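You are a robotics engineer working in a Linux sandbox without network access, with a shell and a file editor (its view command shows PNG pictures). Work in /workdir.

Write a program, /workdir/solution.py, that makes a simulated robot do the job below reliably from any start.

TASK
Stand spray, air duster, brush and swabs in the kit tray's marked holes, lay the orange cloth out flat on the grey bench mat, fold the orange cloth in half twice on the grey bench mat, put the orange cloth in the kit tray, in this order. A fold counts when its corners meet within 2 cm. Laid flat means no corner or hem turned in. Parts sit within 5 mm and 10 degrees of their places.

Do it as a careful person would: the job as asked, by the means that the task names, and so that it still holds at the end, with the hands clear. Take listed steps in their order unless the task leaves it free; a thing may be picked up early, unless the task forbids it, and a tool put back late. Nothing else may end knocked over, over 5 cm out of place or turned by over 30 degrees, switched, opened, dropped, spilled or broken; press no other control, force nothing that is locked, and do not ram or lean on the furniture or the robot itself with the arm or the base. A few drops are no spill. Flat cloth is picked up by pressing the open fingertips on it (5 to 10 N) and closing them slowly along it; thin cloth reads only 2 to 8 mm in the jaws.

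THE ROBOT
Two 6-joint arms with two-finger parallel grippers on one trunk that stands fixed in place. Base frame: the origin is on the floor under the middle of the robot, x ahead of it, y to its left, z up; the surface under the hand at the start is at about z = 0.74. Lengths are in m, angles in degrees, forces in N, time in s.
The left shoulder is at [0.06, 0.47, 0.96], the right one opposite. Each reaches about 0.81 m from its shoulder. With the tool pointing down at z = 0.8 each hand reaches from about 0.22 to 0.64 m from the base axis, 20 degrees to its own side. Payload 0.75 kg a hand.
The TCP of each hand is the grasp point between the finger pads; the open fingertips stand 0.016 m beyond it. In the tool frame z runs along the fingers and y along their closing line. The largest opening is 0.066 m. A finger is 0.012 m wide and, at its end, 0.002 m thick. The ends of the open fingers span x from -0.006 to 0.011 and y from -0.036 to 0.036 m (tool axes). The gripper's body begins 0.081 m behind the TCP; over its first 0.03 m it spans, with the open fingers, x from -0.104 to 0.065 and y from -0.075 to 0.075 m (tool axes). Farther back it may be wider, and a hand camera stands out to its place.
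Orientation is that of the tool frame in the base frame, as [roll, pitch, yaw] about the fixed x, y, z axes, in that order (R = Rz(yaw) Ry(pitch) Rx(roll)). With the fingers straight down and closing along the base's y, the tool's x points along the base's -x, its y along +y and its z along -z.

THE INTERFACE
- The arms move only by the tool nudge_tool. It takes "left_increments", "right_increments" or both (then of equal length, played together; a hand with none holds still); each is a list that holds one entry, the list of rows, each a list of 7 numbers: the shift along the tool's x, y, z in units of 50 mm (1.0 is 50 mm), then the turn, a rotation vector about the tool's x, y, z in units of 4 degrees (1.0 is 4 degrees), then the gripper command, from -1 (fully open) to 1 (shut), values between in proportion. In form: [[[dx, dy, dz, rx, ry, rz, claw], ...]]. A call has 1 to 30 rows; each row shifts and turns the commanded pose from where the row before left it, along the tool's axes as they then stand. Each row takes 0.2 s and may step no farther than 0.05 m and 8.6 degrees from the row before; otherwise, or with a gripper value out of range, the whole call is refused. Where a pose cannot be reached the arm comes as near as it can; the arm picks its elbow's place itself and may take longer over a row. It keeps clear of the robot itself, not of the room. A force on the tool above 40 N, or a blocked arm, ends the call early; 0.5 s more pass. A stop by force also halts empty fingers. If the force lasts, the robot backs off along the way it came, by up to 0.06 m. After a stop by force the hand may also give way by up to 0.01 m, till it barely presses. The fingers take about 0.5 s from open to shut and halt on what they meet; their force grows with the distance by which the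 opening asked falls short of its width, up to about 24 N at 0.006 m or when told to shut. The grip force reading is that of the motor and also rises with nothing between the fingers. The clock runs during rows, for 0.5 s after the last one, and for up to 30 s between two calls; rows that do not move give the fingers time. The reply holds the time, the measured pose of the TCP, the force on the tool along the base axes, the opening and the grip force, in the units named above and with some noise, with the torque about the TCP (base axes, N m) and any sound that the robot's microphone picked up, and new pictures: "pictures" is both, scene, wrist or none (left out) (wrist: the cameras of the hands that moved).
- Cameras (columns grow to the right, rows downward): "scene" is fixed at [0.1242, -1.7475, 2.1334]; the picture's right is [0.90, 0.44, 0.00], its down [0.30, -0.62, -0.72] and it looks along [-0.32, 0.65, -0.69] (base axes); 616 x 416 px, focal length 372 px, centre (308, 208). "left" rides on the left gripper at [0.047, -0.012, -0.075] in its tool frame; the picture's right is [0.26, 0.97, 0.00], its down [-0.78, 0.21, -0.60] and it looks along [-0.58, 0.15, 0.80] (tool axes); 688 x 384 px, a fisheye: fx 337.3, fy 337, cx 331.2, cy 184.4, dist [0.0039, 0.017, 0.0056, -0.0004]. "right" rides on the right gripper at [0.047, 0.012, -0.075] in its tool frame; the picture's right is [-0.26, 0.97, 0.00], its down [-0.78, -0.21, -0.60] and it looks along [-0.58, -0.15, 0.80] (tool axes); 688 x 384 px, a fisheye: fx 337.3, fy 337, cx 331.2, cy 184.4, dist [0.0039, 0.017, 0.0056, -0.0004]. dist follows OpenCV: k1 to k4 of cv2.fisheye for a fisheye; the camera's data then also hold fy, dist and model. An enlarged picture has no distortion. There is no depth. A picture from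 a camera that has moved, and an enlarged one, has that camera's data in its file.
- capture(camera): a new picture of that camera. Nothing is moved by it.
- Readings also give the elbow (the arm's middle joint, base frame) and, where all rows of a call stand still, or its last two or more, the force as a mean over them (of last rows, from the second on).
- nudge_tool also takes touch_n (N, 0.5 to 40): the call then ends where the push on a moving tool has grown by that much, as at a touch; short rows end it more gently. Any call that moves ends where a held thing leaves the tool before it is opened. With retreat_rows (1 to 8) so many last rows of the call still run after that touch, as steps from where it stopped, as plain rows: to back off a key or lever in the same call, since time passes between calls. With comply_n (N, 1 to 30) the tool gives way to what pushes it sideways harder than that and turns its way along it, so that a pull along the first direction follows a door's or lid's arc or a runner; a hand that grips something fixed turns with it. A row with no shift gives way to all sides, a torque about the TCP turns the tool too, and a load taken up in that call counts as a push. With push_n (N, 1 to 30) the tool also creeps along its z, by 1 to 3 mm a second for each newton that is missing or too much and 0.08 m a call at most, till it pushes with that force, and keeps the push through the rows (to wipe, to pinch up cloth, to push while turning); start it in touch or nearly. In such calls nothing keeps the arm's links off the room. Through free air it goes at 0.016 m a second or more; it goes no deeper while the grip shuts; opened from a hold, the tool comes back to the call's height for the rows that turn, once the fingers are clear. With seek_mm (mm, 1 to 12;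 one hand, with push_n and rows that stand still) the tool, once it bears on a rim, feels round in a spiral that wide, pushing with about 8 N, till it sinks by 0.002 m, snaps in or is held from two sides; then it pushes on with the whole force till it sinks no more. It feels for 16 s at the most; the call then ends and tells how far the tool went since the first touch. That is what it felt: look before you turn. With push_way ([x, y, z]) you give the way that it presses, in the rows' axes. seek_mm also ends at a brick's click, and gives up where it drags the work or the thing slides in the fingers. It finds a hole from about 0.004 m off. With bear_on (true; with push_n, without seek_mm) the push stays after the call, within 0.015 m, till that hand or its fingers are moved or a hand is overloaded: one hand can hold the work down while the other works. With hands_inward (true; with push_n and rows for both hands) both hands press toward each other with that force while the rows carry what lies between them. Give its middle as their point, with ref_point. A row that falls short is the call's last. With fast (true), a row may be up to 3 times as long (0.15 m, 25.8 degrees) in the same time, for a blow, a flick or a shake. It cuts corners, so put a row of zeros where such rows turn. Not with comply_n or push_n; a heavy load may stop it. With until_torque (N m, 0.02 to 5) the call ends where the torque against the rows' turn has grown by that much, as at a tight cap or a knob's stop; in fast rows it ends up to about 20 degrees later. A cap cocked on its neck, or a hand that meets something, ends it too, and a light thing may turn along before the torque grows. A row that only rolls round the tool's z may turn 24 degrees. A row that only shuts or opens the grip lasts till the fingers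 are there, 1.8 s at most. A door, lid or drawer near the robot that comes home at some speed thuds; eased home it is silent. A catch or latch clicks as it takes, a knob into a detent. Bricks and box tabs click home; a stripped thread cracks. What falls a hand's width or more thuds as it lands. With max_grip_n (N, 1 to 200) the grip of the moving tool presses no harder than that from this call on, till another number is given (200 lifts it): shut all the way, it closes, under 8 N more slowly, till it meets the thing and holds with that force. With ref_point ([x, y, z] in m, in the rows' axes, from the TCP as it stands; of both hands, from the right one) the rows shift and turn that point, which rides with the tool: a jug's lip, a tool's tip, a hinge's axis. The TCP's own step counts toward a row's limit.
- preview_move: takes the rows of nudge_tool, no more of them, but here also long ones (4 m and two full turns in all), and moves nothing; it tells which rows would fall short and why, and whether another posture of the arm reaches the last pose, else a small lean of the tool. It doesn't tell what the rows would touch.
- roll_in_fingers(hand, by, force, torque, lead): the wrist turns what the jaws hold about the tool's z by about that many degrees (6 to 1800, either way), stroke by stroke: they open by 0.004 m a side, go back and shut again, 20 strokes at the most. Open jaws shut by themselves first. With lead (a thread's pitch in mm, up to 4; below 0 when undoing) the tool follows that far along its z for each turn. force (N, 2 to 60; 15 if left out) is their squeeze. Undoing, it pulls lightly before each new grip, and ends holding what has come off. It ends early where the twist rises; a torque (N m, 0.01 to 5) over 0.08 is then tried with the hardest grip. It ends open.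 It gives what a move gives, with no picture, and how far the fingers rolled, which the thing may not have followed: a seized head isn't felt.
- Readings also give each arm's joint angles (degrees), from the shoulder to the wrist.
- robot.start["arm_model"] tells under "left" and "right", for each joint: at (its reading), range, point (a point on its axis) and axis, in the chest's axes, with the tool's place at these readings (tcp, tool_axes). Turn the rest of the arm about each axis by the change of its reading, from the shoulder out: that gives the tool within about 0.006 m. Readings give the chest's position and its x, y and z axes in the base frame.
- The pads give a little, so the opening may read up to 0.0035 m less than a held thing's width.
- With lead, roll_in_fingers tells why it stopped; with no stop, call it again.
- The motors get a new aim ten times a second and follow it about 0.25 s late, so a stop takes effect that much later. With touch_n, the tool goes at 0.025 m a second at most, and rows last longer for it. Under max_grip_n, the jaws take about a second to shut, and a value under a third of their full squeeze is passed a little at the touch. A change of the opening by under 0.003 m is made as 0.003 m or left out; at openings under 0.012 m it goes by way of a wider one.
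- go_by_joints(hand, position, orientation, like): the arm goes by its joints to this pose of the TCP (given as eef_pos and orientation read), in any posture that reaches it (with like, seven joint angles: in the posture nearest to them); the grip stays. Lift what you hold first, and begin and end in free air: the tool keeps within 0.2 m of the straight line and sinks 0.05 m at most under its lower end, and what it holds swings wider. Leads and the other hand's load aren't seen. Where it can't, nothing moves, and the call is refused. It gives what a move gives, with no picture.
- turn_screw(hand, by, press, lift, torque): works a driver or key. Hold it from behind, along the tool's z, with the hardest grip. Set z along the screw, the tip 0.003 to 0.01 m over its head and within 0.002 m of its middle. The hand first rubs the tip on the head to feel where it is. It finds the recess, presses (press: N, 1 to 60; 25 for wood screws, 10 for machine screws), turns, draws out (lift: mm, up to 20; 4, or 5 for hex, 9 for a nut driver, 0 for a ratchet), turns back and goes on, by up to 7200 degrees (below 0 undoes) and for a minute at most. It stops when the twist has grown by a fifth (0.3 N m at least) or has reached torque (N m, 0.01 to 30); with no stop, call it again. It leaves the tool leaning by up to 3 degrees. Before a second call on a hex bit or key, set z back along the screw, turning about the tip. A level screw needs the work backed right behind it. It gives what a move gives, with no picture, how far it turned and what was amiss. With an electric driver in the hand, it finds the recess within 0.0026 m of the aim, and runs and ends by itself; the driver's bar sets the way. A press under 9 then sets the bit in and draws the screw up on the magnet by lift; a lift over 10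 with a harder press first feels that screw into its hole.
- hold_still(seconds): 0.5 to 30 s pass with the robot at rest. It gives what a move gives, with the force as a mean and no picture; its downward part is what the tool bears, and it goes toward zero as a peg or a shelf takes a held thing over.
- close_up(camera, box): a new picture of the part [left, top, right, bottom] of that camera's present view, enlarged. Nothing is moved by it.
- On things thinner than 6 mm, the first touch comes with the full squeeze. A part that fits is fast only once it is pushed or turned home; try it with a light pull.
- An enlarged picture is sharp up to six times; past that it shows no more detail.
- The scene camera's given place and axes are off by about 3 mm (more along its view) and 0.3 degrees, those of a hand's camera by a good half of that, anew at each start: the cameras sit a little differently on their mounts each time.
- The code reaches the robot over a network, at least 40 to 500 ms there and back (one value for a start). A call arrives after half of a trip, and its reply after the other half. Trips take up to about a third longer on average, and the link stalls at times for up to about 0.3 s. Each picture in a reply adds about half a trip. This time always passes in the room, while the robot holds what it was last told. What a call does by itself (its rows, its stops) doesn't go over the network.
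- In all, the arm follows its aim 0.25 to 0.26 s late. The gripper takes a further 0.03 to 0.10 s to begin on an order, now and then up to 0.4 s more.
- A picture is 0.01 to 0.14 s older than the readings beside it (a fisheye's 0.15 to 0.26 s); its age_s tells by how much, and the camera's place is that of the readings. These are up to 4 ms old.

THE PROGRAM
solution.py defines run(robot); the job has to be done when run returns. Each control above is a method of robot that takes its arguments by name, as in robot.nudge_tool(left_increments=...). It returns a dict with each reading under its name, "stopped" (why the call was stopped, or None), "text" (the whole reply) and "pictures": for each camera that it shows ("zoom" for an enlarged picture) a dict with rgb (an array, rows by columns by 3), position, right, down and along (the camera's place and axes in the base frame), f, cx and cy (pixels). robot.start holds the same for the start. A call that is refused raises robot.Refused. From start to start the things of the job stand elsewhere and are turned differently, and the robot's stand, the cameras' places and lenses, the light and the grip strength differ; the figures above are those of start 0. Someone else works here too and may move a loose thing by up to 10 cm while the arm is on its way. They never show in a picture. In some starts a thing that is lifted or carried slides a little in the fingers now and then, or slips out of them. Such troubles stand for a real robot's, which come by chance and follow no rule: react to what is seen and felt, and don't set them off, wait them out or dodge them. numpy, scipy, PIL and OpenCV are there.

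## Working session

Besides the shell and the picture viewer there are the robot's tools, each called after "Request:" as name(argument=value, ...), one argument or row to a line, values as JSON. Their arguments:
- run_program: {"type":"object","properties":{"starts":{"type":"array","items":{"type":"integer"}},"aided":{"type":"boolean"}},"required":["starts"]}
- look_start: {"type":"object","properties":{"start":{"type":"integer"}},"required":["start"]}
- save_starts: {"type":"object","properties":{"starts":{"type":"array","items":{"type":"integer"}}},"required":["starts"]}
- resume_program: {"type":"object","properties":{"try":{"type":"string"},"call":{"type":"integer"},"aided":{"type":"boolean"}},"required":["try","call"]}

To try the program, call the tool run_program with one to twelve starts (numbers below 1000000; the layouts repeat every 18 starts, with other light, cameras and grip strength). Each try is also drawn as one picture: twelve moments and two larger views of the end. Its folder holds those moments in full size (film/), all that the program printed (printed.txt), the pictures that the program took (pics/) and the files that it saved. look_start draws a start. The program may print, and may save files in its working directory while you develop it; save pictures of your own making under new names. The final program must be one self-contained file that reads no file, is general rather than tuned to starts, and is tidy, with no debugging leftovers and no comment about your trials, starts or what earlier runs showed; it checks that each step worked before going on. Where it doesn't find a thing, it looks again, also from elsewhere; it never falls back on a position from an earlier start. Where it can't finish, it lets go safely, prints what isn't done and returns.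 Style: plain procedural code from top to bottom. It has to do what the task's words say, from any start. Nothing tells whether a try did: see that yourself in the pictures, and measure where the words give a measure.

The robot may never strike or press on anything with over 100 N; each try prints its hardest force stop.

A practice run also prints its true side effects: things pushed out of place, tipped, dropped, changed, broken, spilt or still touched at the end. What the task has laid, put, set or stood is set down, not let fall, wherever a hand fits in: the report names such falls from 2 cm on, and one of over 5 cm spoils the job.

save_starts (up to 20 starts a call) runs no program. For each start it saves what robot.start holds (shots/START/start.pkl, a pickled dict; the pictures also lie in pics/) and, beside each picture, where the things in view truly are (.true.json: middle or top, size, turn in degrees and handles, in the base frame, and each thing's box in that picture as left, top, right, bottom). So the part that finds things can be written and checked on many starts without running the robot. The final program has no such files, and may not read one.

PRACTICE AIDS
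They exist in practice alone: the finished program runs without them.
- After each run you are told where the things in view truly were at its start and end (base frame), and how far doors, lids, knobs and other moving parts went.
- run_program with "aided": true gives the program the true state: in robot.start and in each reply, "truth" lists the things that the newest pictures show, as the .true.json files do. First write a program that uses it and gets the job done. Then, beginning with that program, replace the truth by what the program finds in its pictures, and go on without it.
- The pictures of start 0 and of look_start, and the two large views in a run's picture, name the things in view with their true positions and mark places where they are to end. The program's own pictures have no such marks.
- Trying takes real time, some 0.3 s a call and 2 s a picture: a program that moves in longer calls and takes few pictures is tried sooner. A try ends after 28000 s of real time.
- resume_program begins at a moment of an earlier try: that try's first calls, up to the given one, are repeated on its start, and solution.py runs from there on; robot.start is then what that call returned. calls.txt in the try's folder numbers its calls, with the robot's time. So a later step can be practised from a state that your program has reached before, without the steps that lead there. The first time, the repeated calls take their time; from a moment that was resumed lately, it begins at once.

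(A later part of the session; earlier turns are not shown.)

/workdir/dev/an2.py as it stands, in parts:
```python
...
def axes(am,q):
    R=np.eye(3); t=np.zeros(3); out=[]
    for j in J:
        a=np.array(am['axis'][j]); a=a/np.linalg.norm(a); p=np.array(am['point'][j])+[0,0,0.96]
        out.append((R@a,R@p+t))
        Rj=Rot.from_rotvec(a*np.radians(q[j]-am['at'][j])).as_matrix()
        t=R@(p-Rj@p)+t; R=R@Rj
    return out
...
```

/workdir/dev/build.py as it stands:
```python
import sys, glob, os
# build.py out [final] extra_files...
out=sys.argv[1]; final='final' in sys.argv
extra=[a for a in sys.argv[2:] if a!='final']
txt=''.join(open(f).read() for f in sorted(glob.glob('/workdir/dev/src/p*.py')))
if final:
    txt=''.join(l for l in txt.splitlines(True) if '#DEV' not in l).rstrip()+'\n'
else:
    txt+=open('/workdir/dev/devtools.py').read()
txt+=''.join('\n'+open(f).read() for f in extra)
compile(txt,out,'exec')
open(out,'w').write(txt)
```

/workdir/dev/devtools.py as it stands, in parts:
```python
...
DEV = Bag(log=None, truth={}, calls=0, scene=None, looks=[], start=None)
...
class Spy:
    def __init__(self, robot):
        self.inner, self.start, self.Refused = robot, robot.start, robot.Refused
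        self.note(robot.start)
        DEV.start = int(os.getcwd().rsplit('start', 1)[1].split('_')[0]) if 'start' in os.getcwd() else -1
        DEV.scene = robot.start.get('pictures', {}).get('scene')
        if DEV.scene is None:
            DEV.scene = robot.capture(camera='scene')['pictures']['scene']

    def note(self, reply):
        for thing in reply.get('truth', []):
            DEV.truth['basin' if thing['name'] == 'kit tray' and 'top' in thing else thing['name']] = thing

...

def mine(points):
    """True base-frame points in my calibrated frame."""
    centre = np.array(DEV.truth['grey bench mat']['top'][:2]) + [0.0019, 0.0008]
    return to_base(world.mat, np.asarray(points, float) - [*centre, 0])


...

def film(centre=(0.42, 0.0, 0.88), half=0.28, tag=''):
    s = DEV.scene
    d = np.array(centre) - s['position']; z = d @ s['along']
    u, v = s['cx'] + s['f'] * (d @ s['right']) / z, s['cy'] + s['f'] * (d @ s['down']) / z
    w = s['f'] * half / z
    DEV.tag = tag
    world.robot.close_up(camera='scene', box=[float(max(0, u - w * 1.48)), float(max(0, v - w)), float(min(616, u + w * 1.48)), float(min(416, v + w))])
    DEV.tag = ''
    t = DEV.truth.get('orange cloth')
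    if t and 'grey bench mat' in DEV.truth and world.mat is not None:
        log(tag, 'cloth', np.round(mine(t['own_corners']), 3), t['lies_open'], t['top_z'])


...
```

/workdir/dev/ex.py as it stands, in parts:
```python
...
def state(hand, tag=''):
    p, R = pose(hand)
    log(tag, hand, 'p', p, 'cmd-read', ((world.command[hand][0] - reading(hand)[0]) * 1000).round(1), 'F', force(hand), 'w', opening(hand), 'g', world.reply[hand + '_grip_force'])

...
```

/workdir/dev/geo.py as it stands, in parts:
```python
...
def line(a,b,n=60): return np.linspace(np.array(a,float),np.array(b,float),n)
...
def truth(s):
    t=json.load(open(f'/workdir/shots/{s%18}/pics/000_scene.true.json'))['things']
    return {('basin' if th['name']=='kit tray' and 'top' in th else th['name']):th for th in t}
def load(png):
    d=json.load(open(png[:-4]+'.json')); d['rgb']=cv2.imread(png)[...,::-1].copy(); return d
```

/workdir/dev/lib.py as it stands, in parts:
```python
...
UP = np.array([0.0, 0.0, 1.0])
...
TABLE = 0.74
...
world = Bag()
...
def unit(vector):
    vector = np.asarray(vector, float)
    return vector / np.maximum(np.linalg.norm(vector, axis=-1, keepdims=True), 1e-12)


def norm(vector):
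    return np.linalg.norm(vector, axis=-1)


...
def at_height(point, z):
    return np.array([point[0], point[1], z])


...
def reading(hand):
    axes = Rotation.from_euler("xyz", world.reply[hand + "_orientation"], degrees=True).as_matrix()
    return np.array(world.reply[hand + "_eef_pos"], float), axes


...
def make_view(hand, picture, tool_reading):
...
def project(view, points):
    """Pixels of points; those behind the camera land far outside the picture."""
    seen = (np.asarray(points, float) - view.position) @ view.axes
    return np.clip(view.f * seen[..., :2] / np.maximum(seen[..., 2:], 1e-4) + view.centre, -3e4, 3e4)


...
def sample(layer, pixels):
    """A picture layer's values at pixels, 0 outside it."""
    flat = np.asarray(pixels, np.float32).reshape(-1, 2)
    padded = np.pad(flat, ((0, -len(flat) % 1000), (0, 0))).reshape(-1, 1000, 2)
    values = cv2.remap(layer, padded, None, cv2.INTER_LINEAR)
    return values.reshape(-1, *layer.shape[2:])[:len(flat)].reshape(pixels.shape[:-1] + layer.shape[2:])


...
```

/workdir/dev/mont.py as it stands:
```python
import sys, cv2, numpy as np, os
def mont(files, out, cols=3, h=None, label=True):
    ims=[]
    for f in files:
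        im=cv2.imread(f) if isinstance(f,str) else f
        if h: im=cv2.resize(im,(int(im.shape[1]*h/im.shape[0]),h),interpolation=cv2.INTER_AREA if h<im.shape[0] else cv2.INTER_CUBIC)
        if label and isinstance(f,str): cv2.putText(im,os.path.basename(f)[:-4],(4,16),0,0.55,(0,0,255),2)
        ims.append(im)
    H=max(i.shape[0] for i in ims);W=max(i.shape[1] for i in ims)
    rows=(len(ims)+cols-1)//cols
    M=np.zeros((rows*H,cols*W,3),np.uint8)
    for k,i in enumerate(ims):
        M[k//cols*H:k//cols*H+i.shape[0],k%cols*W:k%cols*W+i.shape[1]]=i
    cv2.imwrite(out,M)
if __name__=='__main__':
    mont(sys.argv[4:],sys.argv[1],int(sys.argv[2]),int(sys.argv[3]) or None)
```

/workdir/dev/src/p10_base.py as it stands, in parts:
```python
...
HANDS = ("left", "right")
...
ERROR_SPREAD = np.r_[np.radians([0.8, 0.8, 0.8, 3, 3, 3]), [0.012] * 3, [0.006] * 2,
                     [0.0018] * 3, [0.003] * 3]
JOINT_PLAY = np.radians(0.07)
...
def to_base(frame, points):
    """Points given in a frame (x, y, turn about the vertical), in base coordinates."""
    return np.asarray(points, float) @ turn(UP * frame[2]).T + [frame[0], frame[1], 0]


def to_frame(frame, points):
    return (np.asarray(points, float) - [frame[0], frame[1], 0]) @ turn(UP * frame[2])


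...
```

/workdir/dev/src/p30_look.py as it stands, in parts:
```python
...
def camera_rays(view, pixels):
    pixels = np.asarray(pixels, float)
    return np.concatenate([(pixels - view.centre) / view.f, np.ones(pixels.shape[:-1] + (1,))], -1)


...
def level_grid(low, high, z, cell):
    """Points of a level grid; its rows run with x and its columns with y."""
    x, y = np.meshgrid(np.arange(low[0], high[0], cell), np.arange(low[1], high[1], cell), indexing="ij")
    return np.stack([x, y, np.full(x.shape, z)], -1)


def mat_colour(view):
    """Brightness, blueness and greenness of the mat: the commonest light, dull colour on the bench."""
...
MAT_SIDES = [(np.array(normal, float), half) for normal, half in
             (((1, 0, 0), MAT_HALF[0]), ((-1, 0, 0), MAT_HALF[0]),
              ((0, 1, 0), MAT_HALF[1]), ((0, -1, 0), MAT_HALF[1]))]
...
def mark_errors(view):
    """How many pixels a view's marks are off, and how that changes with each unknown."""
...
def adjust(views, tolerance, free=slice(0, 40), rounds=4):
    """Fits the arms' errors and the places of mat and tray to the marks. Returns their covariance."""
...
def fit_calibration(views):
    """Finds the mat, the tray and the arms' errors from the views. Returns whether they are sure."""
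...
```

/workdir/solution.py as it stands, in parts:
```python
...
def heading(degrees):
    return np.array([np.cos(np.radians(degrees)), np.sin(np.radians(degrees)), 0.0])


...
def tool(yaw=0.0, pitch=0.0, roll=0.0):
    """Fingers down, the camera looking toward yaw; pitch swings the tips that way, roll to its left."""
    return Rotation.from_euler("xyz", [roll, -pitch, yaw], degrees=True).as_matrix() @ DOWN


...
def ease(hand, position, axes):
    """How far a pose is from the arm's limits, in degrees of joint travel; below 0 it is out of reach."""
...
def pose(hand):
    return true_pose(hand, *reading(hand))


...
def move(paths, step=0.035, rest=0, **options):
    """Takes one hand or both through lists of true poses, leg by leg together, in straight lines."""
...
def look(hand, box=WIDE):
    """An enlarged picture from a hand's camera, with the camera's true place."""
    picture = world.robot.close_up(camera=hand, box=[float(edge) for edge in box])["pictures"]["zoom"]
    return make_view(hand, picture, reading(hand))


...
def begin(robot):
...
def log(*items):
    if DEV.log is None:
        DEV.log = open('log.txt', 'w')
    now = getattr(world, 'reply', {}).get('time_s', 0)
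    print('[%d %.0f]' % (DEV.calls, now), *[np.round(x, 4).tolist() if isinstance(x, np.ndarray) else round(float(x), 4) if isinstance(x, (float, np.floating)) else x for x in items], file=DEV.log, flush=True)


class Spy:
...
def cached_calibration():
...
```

View /workdir/dev/m.png

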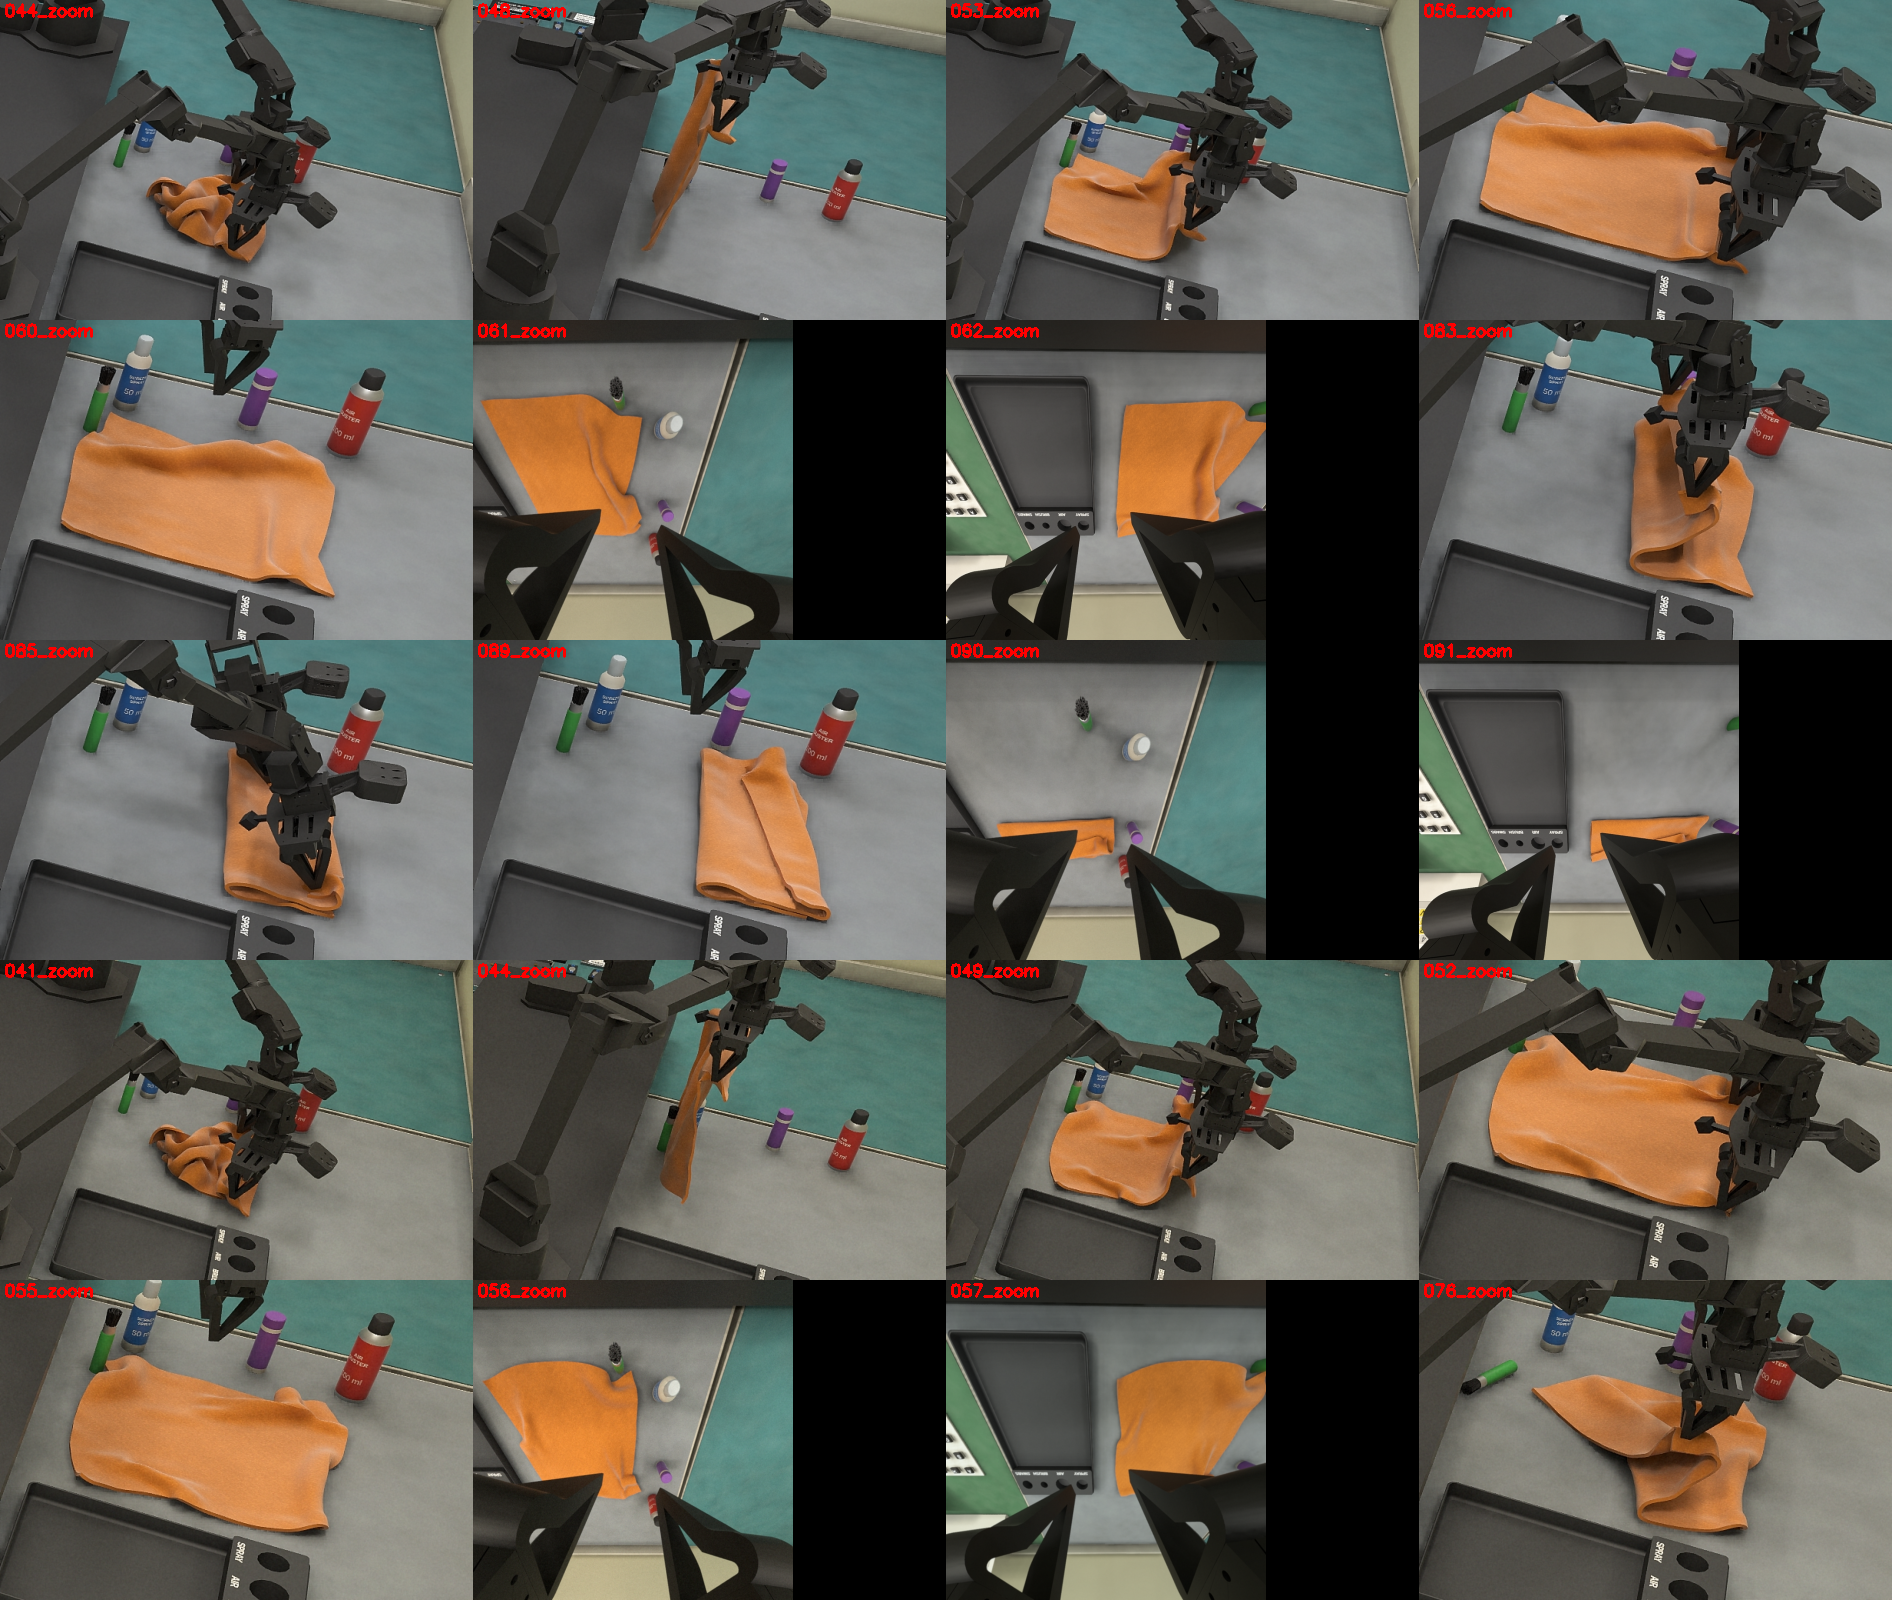

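```bash
cd /workdir && for s in 28 46 64; do cp runs/008_start$s/cal.pkl dev/cache/$s.pkl; done
cat > dev/off.py <<'E'
import os, sys, glob, pickle
os.system('cd /workdir && python3 dev/build.py dev/lib.py')
sys.path.insert(0, '/workdir/dev')
from lib import *
import lib
from mont import mont
def raw(f):
    d = pickle.load(open(f, 'rb')); d['picture']['rgb'] = cv2.imdecode(d['png'], 1)[..., ::-1].copy(); return d
def load_view(f, state=None):
    d = raw(f)
    st = d['state']
    if state is not None: st = dict(st, error=state[0], mat=state[1], tray=state[2])
    for k, v in st.items(): setattr(world, k, v)
    world.reply = d['reply']; DEV.truth = d['truth']
    v = make_view(d['camera'], d['picture'], reading(d['camera'])); v.name = os.path.basename(f)[:-4]; v.raw = d['picture']['rgb']; v.tag = d['tag']
    return v
def hand_looks(run):
    return [f for f in sorted(glob.glob('/workdir/runs/%s/looks/*.pkl' % run)) if 'scene' not in f]
def survey_views(run):
    st = pickle.load(open('/workdir/runs/%s/cal.pkl' % run, 'rb'))
    return [load_view(f, st) for f in hand_looks(run)[:14]]
def bgr(v): return np.ascontiguousarray(v.raw[..., ::-1])
def dots(im, v, P, col=(0, 0, 255), r=1):
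    for u in project(v, np.asarray(P).reshape(-1, 3)):
        if abs(u).max() < 5000: cv2.circle(im, (int(round(u[0] * 16)), int(round(u[1] * 16))), int(r * 16), col, -1, cv2.LINE_AA, 4)
TRUE = {'spray': 'screen spray bottle', 'air duster': 'air duster can', 'brush': 'keyboard brush', 'swabs': 'swab tube'}
E
cat > dev/an8.py <<'E'
from off import *
from geo import truth
tiles = {n: [] for n in TRUE}
for s in (1, 4, 5, 7, 10, 11, 13):
    V = survey_views('006_start%d' % s); DEV.truth = truth(s)
    for n, t in TRUE.items():
        c = at_height(mine(DEV.truth[t]['centre']), TABLE)
        for v in V:
            d = c + UP * 0.05 - v.position; el = np.degrees(np.arcsin(-unit(d)[2]))
            side = unit(np.cross(UP, d)); toward = -unit(at_height(d, 0))
            r = DEV.truth[t]['size'][0] / 2
            zz, ll = np.meshgrid(np.arange(0.14, -0.01, -0.0004), np.arange(-0.03, 0.03, 0.0004), indexing='ij')
            P = c + UP * zz[..., None] + side * ll[..., None] + toward * np.sqrt(np.maximum(r * r - ll * ll, 0))[..., None]
            px = project(v, P)
            if sample(v.clear, px).min() < 0.99: continue
            size = norm(px[187, 0] - px[187, -1])
            if el < 50:
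                im = sample(v.raw, px)[..., ::-1].copy()
                for z in range(0, 14): cv2.line(im, (0, int((0.14 - z * 0.01) / 0.0004)), (12 if z % 5 else 25, int((0.14 - z * 0.01) / 0.0004)), (0, 255, 255), 1)
                cv2.putText(im, '%d' % el, (100, 15), 0, 0.5, (0, 0, 255), 1)
                tiles[n].append((size * np.cos(np.radians(el)), im))
mont([im for n in TRUE for _, im in (sorted(tiles[n], key=lambda t: -t[0]) * 6)[:6]], 'm.png', 12)
E
cd dev && python3 an8.py
```

```text
(no output)
```

View /workdir/dev/m.png

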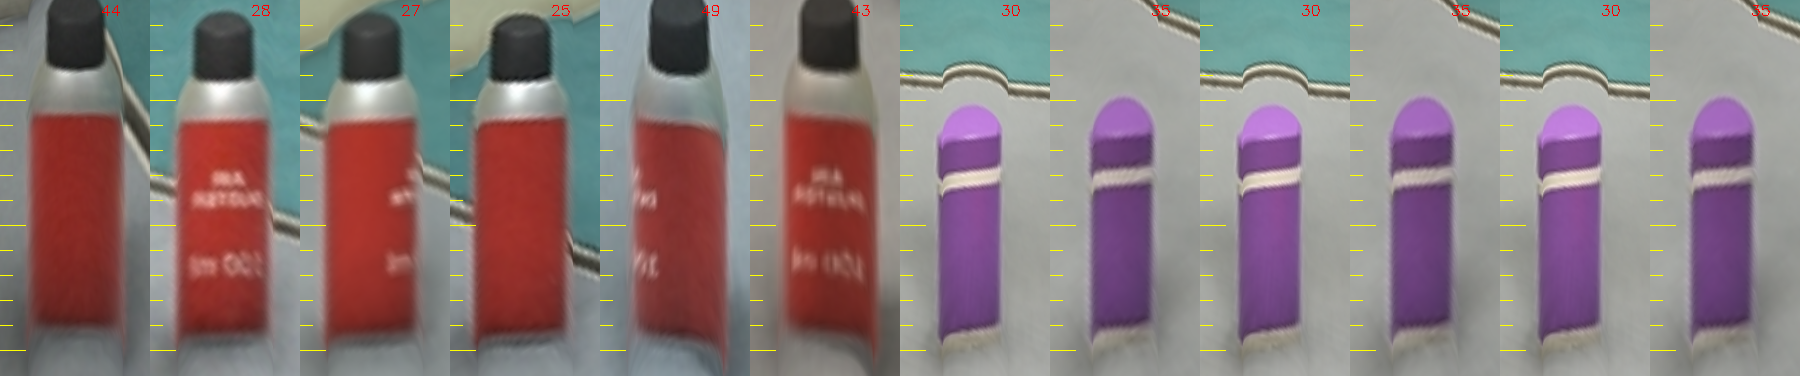

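```bash
cd /workdir && cat > dev/e4.py <<'E'
def run(robot):
    begin(Spy(robot))
    cached_calibration()
    world.robot.capture(camera='scene')
    T = dict(DEV.truth)
    move({'right': [([0.3, -0.35, 1.05], tool())]})
    for name, yaw in (('screen spray bottle', -20), ('keyboard brush', -60), ('swab tube', -70), ('air duster can', -10)):
        c = mine(T[name]['centre'])
        for pitch, back, z in ((25, 0.0, 0.91), (10, 0.06, 0.89)):
            R = tool(yaw, pitch)
            p = at_height(c - heading(yaw) * back, z)
            log(name, ease('left', p, R))
            move({'left': [(at_height(pose('left')[0], 0.95), pose('left')[1]), (at_height(p, 0.95), R), (p, R)]}, rest=1)
            DEV.tag = name; look('left', (180, 0, 480, 100))
    # gripper from the side
    for yaw in (0, 90):
        move({'left': [(at_height(pose('left')[0], 0.95), pose('left')[1]), ([0.33, 0.2, 1.0], tool(-90, 60))], 'right': [([0.33, -0.05, 0.95], tool(yaw))]}, rest=1)
        DEV.tag = 'gripper'; look('left', (100, 0, 560, 200))
    DEV.tag = 'platform'
    for place in ((0.33, -0.05, 0.93, 130, 25, 0), (0.36, -0.2, 0.85, 150, 20, 0)):
        p, R = np.array(place[:3]), tool(*place[3:])
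        log(ease('right', p, R))
        move({'right': [(p + UP * 0.1, R), (p, R)], 'left': [([0.33, 0.3, 1.05], tool())]}, rest=1); look('right')
E
python3 dev/build.py solution.py dev/ex.py dev/e4.py
```

```text
(no output)
```

Request:
run_program(
  starts=[13],
  aided=true,
)

```text
start 13: the program ran to its end; ended at 41 s after 26 calls; force stops 0; side effects: none; picture: runs/009_start13/film.png
truly, at the start (base frame, m): screen spray bottle middle [0.257, 0.283, 0.795], turned 1.0 degrees; air duster can middle [0.619, 0.26, 0.802], turned 100.0 degrees; keyboard brush middle [0.357, 0.263, 0.788], turned -66.0 degrees; swab tube middle [0.227, 0.191, 0.783], turned 38.0 degrees; orange cloth middle [0.428, -0.023, 0.76], its own corners [[0.327, 0.003, 0.77], [0.427, -0.042, 0.743], [0.493, -0.153, 0.778], [0.482, 0.118, 0.743]], 35% lying open; grey bench mat top [0.484, -0.048, 0.74], turned -90.0 degrees; kit tray top [0.315, -0.29, 0.744], turned -90.0 degrees; kit tray middle [0.355, -0.29, 0.757], turned -90.0 degrees; key cap middle [0.395, -0.527, 0.757], turned -90.0 degrees; key cap middle [0.355, -0.527, 0.757], turned -90.0 degrees; key cap middle [0.435, -0.527, 0.757], turned -90.0 degrees; key cap middle [0.315, -0.527, 0.757], turned -90.0 degrees; key cap middle [0.275, -0.527, 0.757], turned 0.0 degrees
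truly, at the end (base frame, m): screen spray bottle middle [0.257, 0.283, 0.795], turned 1.0 degrees; air duster can middle [0.619, 0.26, 0.802], turned 100.0 degrees; keyboard brush middle [0.357, 0.263, 0.788], turned -66.0 degrees; swab tube middle [0.227, 0.191, 0.783], turned 38.0 degrees; orange cloth middle [0.428, -0.023, 0.76], its own corners [[0.327, 0.003, 0.77], [0.427, -0.042, 0.743], [0.493, -0.153, 0.778], [0.482, 0.118, 0.743]], 35% lying open; grey bench mat top [0.484, -0.048, 0.74], turned -90.0 degrees; kit tray top [0.315, -0.29, 0.744], turned -90.0 degrees; kit tray middle [0.355, -0.29, 0.757], turned -90.0 degrees; white drying board middle [0.355, -0.565, 0.749], turned -90.0 degrees
```

```bash
cd /workdir; cat runs/009_start13/log.txt; python3 dev/mont.py dev/m.png 4 470 runs/009_start13/pics/*zoom.png
```

```text
[2 2] screen spray bottle 20.7168
[4 5] screen spray bottle 31.1703
[6 7] keyboard brush 20.844
[8 10] keyboard brush 30.9242
[10 13] swab tube 15.7475
[12 16] swab tube 28.7635
[14 18] air duster can 17.1899
[16 22] air duster can 19.3409
[22 33] 23.6832
[24 38] 33.8962
```

View /workdir/dev/m.png

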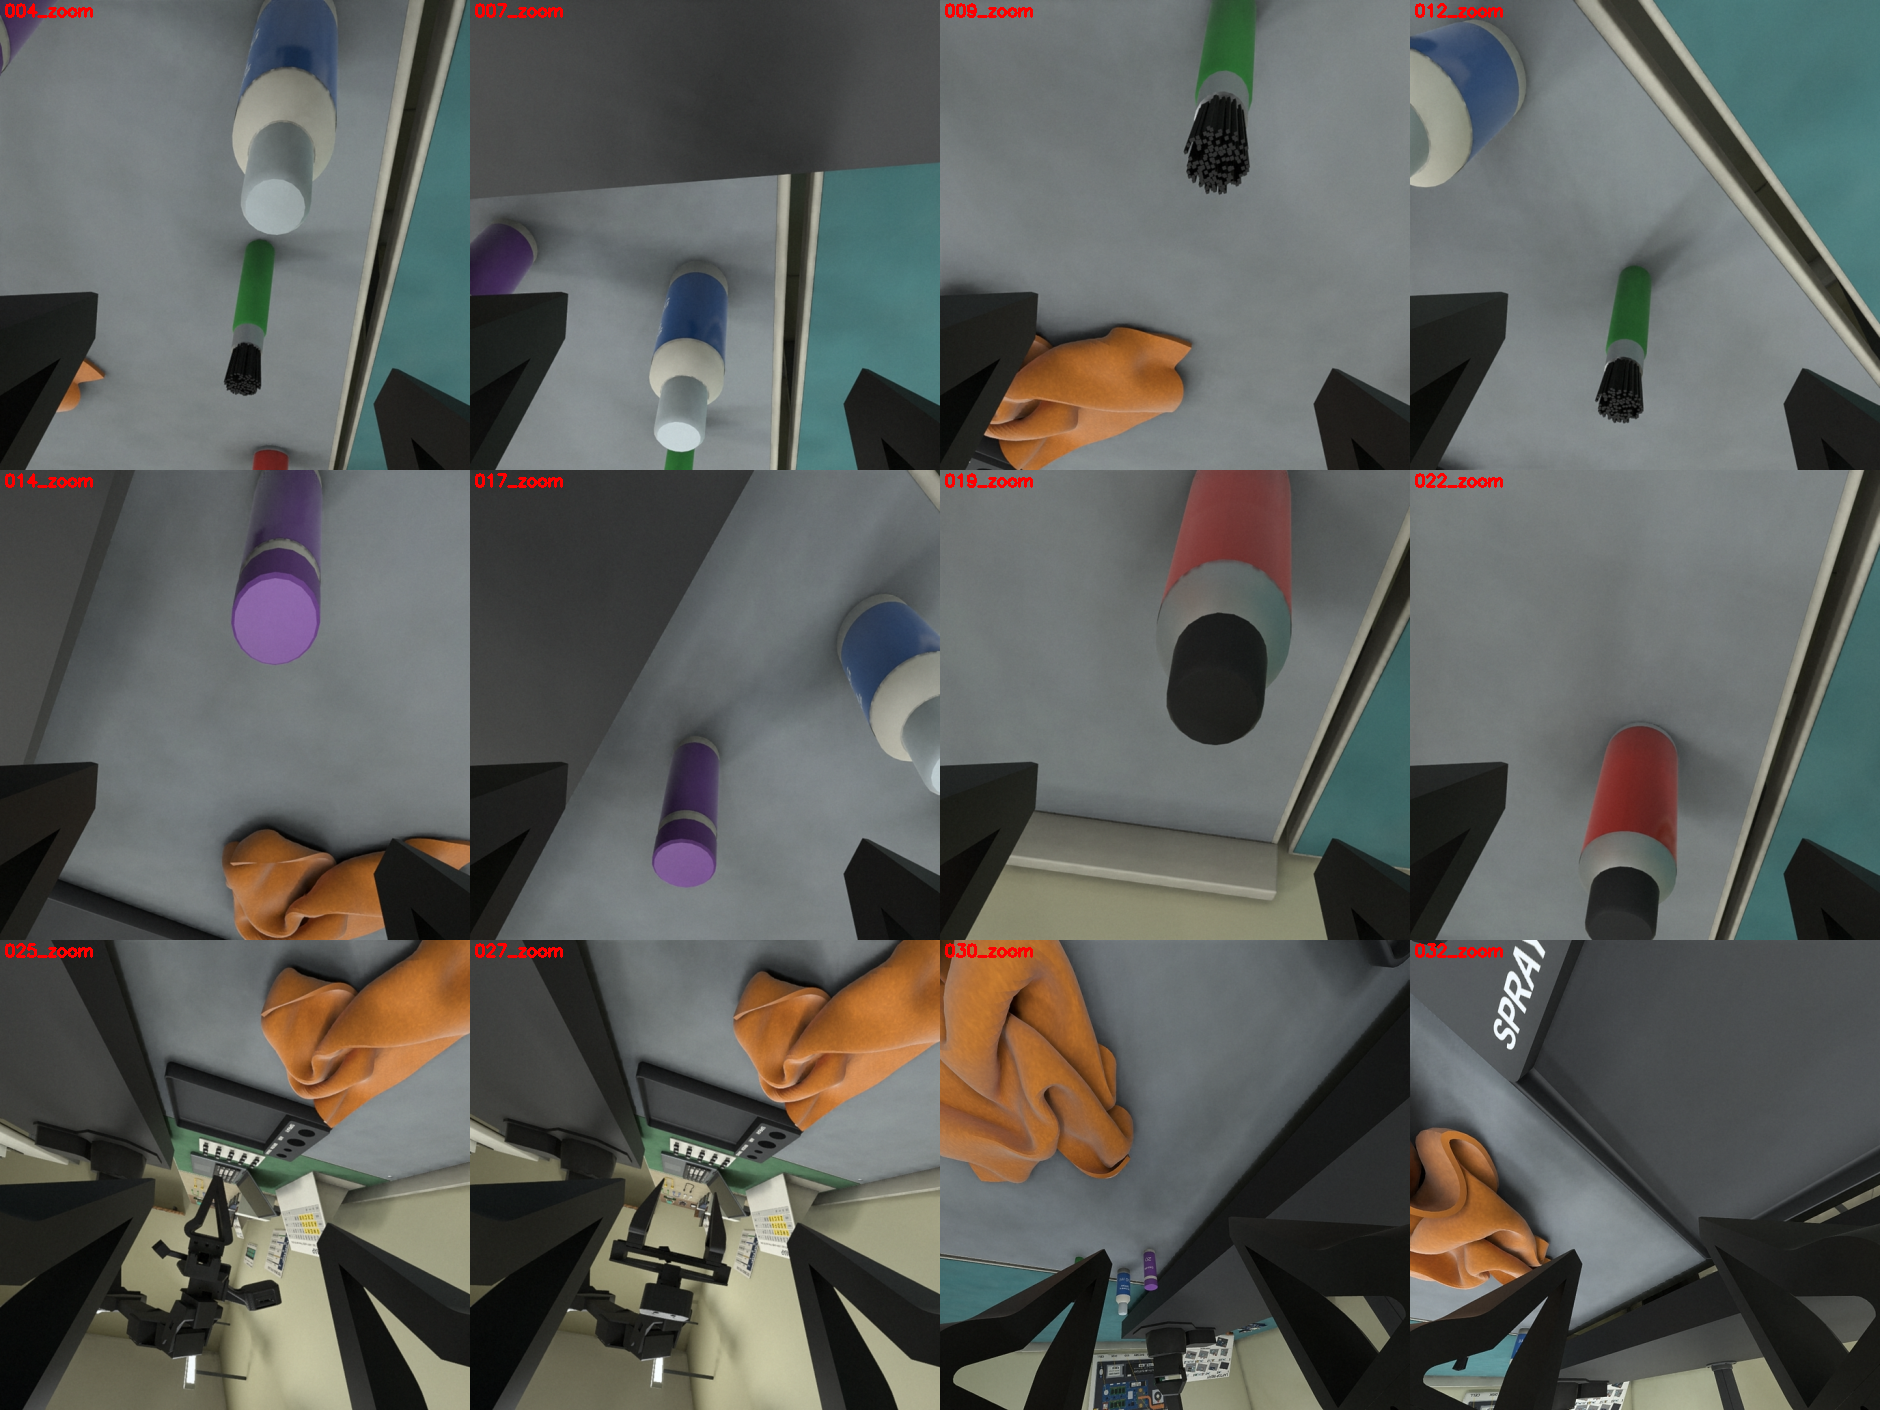

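```bash
cd /workdir/dev && cat > an9.py <<'E'
from off import *
V = [load_view(f) for f in hand_looks('009_start13')]
from geo import truth
DEV.truth = truth(13)
tiles = []
res = 0.00025
for n, k in (('spray', 1), ('spray', 0), ('brush', 3), ('brush', 0), ('swabs', 5), ('air duster', 7), ('air duster', 6)):
    v = V[k]; t = TRUE[n]
    c = at_height(mine(DEV.truth[t]['centre']), TABLE)
    d = c + UP * 0.05 - v.position
    side = unit(np.cross(UP, d)); toward = -unit(at_height(d, 0))
    r = DEV.truth[t]['size'][0] / 2
    zz, ll = np.meshgrid(np.arange(0.13, -0.01, -res), np.arange(-0.025, 0.025, res), indexing='ij')
    P = c + UP * zz[..., None] + side * ll[..., None] + toward * np.sqrt(np.maximum(r * r - ll * ll, 0))[..., None]
    im = sample(v.raw, project(v, P))[..., ::-1].copy()
    for z in range(0, 14): cv2.line(im, (0, int((0.13 - z * 0.01) / res)), (12 if z % 5 else 25, int((0.13 - z * 0.01) / res)), (0, 255, 255), 1)
    for s in (-1, 1): cv2.line(im, (int((0.025 + s * r) / res), 0), (int((0.025 + s * r) / res), 600), (0, 255, 255), 1)
    tiles.append(im)
mont(tiles, 'm.png', 7)
tiles = []
for f, ax in zip(hand_looks('009_start13')[8:10], (0, 1)):
    v = load_view(f); p, R = pose('right'); res = 0.0005
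    zz, ll = np.meshgrid(np.arange(-0.26, 0.04, res), np.arange(-0.16, 0.14, res), indexing='ij')
    im = sample(v.raw, project(v, p + R[:, 2] * zz[..., None] + R[:, ax] * ll[..., None]))[..., ::-1].copy()
    im = (255 * (im / 255.) ** 0.6).astype(np.uint8)
    for z in np.arange(-0.26, 0.04, 0.02): cv2.line(im, (0, int((z + 0.26) / res)), (600, int((z + 0.26) / res)), (0, 255, 255) if abs(z) > 1e-6 else (0, 0, 255), 1)
    for z in np.arange(-0.16, 0.14, 0.02): cv2.line(im, (int((z + 0.16) / res), 0), (int((z + 0.16) / res), 600), (0, 255, 255) if abs(z) > 1e-6 else (0, 0, 255), 1)
    tiles.append(im)
mont(tiles, 'm2.png', 2)
a = cv2.imread('m.png'); b = cv2.imread('m2.png'); mont([a, b], 'm.png', 1)
# platform edges: planes through camera and image lines
def line_xz(v, px):
    r = camera_rays(v, np.array(px, float) * 688 / 470) @ v.axes.T
    return v.position[[0, 2]], [(q[0] / q[2]) for q in r]
print('top', line_xz(V[1], [(0, 197), (470, 161)]), line_xz(V[4], [(0, 300), (107, 0)]), line_xz(V[5], [(283, 0), (100, 325)]))
print('bottom', line_xz(V[4], [(27, 290), (130, 0)]))
E
python3 an9.py
```

```text
top (array([0.1476, 0.9611]), [np.float64(-0.29064601309070426), np.float64(-0.2983965254576398)]) (array([0.1949, 0.9605]), [np.float64(0.1509474778272234), np.float64(0.09894920881855436)]) (array([0.178 , 0.9587]), [np.float64(-0.05308804759692996), np.float64(-0.045887432746797276)])
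bottom (array([0.1949, 0.9605]), [np.float64(0.08461565540259564), np.float64(0.06552984041450438)])
```

View /workdir/dev/m.png

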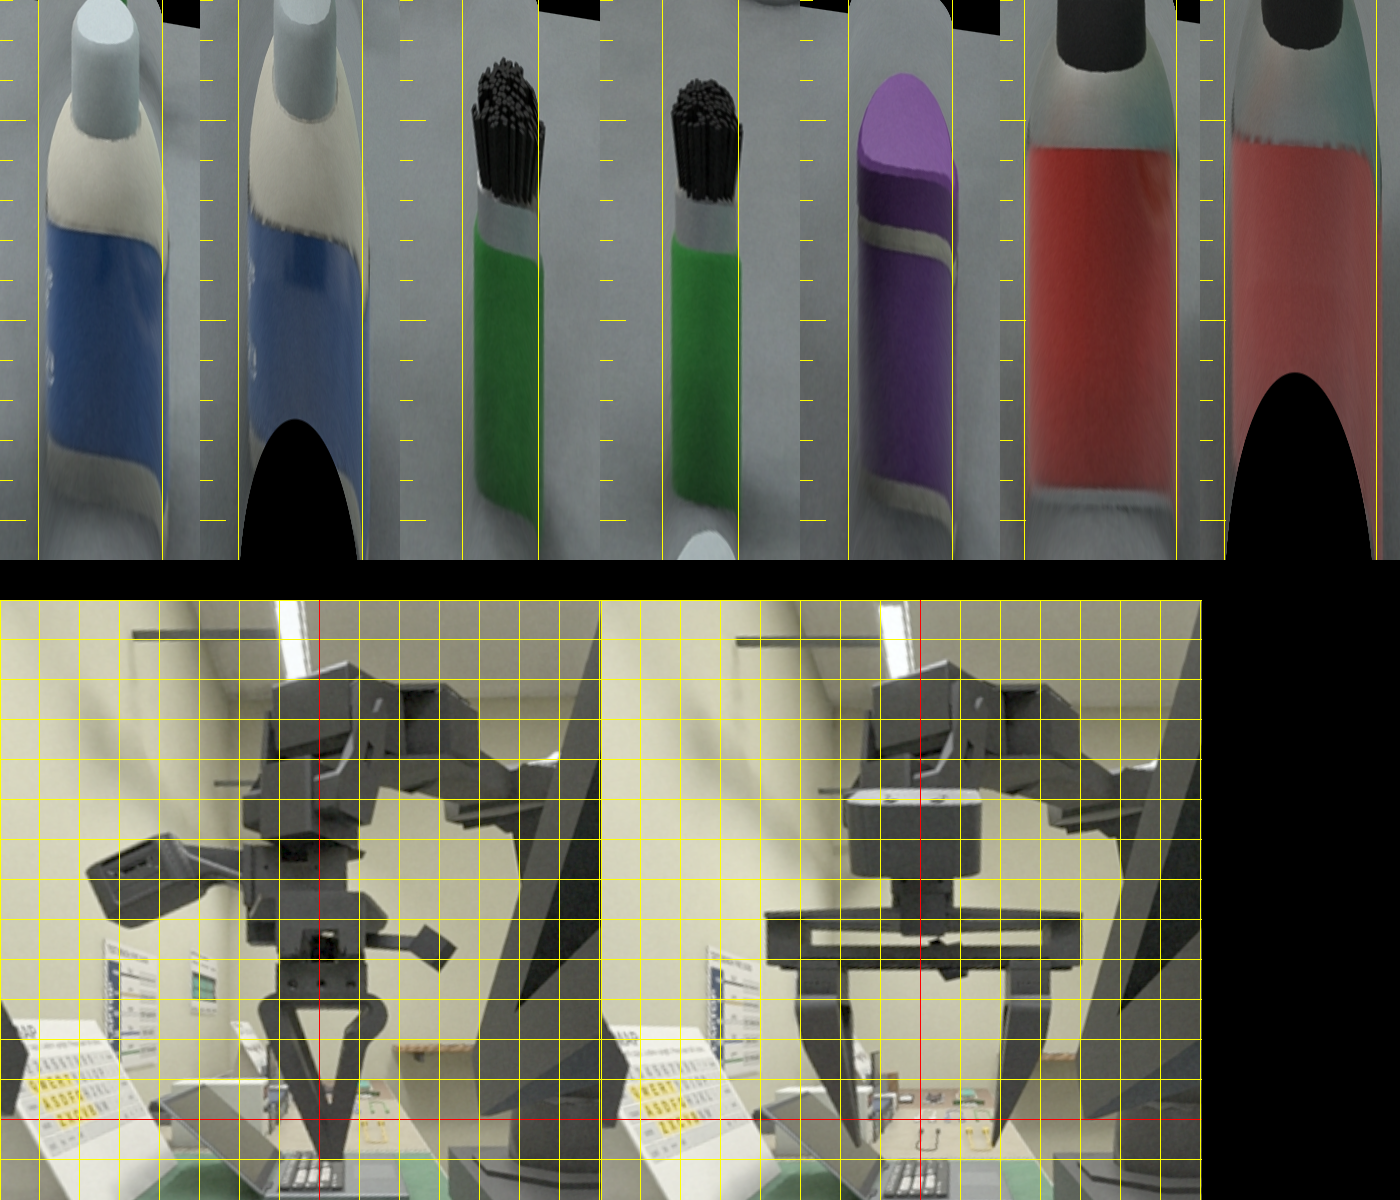

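```bash
cd /workdir/dev
cat > an10.py <<'E'
from off import *
from geo import truth
for s in (1, 4, 13, 3, 12, 7, 9):
    V = survey_views('006_start%d' % s); T = truth(s)
    fit_calibration(V)
    out = []
    for hx, hy in ((0.3411, 0.3718), (0.339, 0.3718), (0.343, 0.3718), (0.345, 0.3718), (0.3411, 0.370), (0.3411, 0.374)):
        for v in V:
            for m in v.marks:
                if m.thing == 'mat': m.offsets = np.full(len(m.offsets), hx if abs(m.normals[0, 0]) > 0.5 else hy)
        adjust(V, 0.5)
        mis = np.concatenate([mark_errors(v)[0] for v in V if v.marks])
        cost = np.log1p((mis / 0.5) ** 2).sum() * 0.25 / 0.36 + sum(((v.play / JOINT_PLAY) ** 2).sum() for v in V) + sum(((world.error[h] / ERROR_SPREAD) ** 2).sum() for h in HANDS)
        t = (to_frame(world.mat, [*world.tray[:2], 0])[:2] - (np.array(T['kit tray']['centre'][:2]) - T['grey bench mat']['top'][:2])) * 1000
        out.append('%.0f (%.1f %.1f)' % (cost, *t))
    n = {tuple(k[0]): sum(len(m.rays) for v in V for m in v.marks if m.thing == 'mat' and (m.normals[0] == k[0]).all()) for k in MAT_SIDES}
    print(s, ' | '.join(out), list(n.values()))
E
python3 an10.py
```

```text
1 239 (-0.2 -1.3) | 239 (-2.3 -1.3) | 239 (1.7 -1.3) | 239 (3.7 -1.3) | 246 (1.1 0.5) | 254 (-1.7 -3.5) [256, 0, 206, 114]
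4 251 (0.4 -1.1) | 251 (-1.7 -1.1) | 251 (2.3 -1.1) | 251 (4.3 -1.1) | 266 (2.2 0.7) | 257 (-1.7 -3.4) [261, 0, 197, 114]
13 272 (0.1 -1.3) | 272 (-2.0 -1.3) | 272 (2.0 -1.3) | 272 (4.0 -1.2) | 278 (1.6 0.6) | 286 (-1.8 -3.5) [264, 0, 208, 127]
3 176 (-1.7 -1.1) | 225 (0.2 -1.1) | 234 (-3.6 -1.2) | 350 (-5.6 -1.3) | 217 (-2.8 0.4) | 225 (-0.5 -2.9) [262, 154, 236, 135]
12 226 (-2.1 -1.5) | 232 (-0.6 -1.6) | 307 (-3.5 -1.5) | 412 (-5.2 -1.5) | 265 (-2.2 0.2) | 220 (-1.4 -3.5) [272, 119, 266, 96]
7 223 (-1.6 -1.4) | 290 (0.3 -1.3) | 243 (-3.4 -1.4) | 312 (-5.5 -1.3) | 256 (-2.5 0.1) | 263 (-0.7 -3.2) [253, 236, 195, 137]
9 310 (-1.5 -1.0) | 380 (0.6 -0.9) | 313 (-3.4 -1.0) | 389 (-5.5 -1.0) | 319 (-2.6 0.5) | 374 (-0.3 -2.7) [241, 255, 265, 143]
```

```bash
cd /workdir/dev && python3 - <<'E'
s=open('devtools.py').read()
a=s.index('def mine('); b=s.index('def film(')
s=s[:a]+'''def gauge():
    if not hasattr(DEV, 'gauge') or getattr(DEV, 'offline', False):
        DEV.gauge = (world.tray[0], world.tray[1], world.mat[2]), at_height(DEV.truth['kit tray']['centre'], 0)
    return DEV.gauge


def mine(points):
    """True base-frame points in my calibrated frame."""
    return to_base(gauge()[0], np.asarray(points, float) - gauge()[1])


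def theirs(points):
    return to_frame(gauge()[0], points) + gauge()[1]


'''+s[b:]
s=s.replace("if t and 'grey bench mat' in DEV.truth and world.mat is not None:","if t and world.tray is not None:")
s=s.replace("""        self.note(robot.start)
""","""        self.note(robot.start)
        if 'truth' in robot.start and 'kit tray' not in DEV.truth:
            self.note(robot.capture(camera='scene'))
""")
open('devtools.py','w').write(s)
s=open('off.py').read()
s=s.replace("def raw(f)","DEV.offline = True\ndef raw(f)")
open('off.py','w').write(s)
E
cat > an11.py <<'E'
from off import *
from geo import truth
B = {'spray': (0.015, .015, .066), 'air duster': (.018, .008, .087), 'brush': (.008, .004, .06), 'swabs': (.012, .008, .06)}
COL = {'spray': (255, 0, 0), 'air duster': (0, 0, 255), 'brush': (0, 160, 0), 'swabs': (255, 0, 200)}
im = np.full((900, 1200, 3), 255, np.uint8)
def plot(v, px, col, base):
    ok = sample(v.clear, px) > 0.99
    for b, g in zip(sample(v.blueness, px)[ok] - base[1], sample(v.greenness, px)[ok] - base[2]):
        cv2.circle(im, (int(700 + b * 300), int(450 - g * 300)), 1, col, -1)
for s in (1, 2, 3, 4, 5, 7, 8, 9, 10, 11, 12, 13):
    V = survey_views('006_start%d' % s); DEV.truth = truth(s)
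    ms = np.array([mat_colour(v) for v in V])
    print(s, ms[::2].mean(0).round(2), ms[::2].std(0).round(2), ms[1::2].mean(0).round(2), ms[1::2].std(0).round(2))
    for v, m in zip(V, ms):
        plot(v, project(v, to_base(world.mat, level_grid((-.2, .42), (.2, .6), TABLE, .08))), (160, 160, 0), m)
        plot(v, project(v, to_base(world.mat, level_grid((-.3, -.42), (.1, -.39), TABLE, .04))), (120, 255, 120), m)
        plot(v, project(v, mine(DEV.truth['orange cloth']['centre']) + level_grid((-.03, -.03), (.03, .03), 0, .015)), (0, 160, 255), m)
        for n, t in TRUE.items():
            c = at_height(mine(DEV.truth[t]['centre']), TABLE); r, z0, z1 = B[n]
            d = c + UP * 0.05 - v.position
            if -unit(d)[2] > 0.93: continue
            plot(v, project(v, c - unit(at_height(d, 0)) * r + UP * np.linspace(z0 + .005, z1 - .005, 8)[:, None]), COL[n], m)
for k in np.arange(-2, 2, 0.5):
    cv2.line(im, (int(700 + k * 300), 0), (int(700 + k * 300), 900), (0, 0, 0) if k == 0 else (200, 200, 200)); cv2.line(im, (0, int(450 + k * 300)), (1200, int(450 + k * 300)), (0, 0, 0) if k == 0 else (200, 200, 200))
cv2.imwrite('m.png', im)
E
python3 an11.py
```

```text
1 [164.43  -0.02   0.03] [9.08 0.   0.  ] [171.02  -0.01   0.02] [11.97  0.    0.  ]
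2 [144.1    0.01   0.  ] [8.87 0.   0.  ] [134.05  -0.02  -0.  ] [5.17 0.   0.  ]
3 [166.04   0.03  -0.  ] [5.6 0.  0. ] [177.98   0.06  -0.  ] [5.81 0.   0.  ]
4 [143.86  -0.05   0.01] [7.01 0.   0.  ] [163.74   0.05   0.02] [7.51 0.   0.  ]
5 [148.34   0.11   0.  ] [8.51 0.   0.  ] [149.53   0.01   0.  ] [10.24  0.    0.  ]
7 [157.14  -0.01   0.02] [5.43 0.   0.  ] [142.32   0.02   0.03] [6.24 0.   0.  ]
8 [161.11   0.03   0.02] [8.75 0.   0.  ] [167.84   0.01   0.03] [9.68 0.   0.  ]
9 [143.07   0.07   0.01] [5.83 0.   0.  ] [160.2    0.09   0.01] [6.31 0.   0.  ]
10 [166.64   0.13   0.03] [8.94 0.   0.  ] [170.45   0.05   0.01] [7.84 0.   0.  ]
11 [155.16  -0.07  -0.  ] [11.42  0.    0.  ] [159.97   0.1    0.03] [7.72 0.   0.  ]
12 [169.51   0.    -0.01] [11.7  0.   0. ] [102.86   0.04   0.01] [5.1 0.  0. ]
13 [138.62   0.05   0.02] [6.16 0.   0.  ] [150.61   0.08   0.02] [7.54 0.   0.  ]
```

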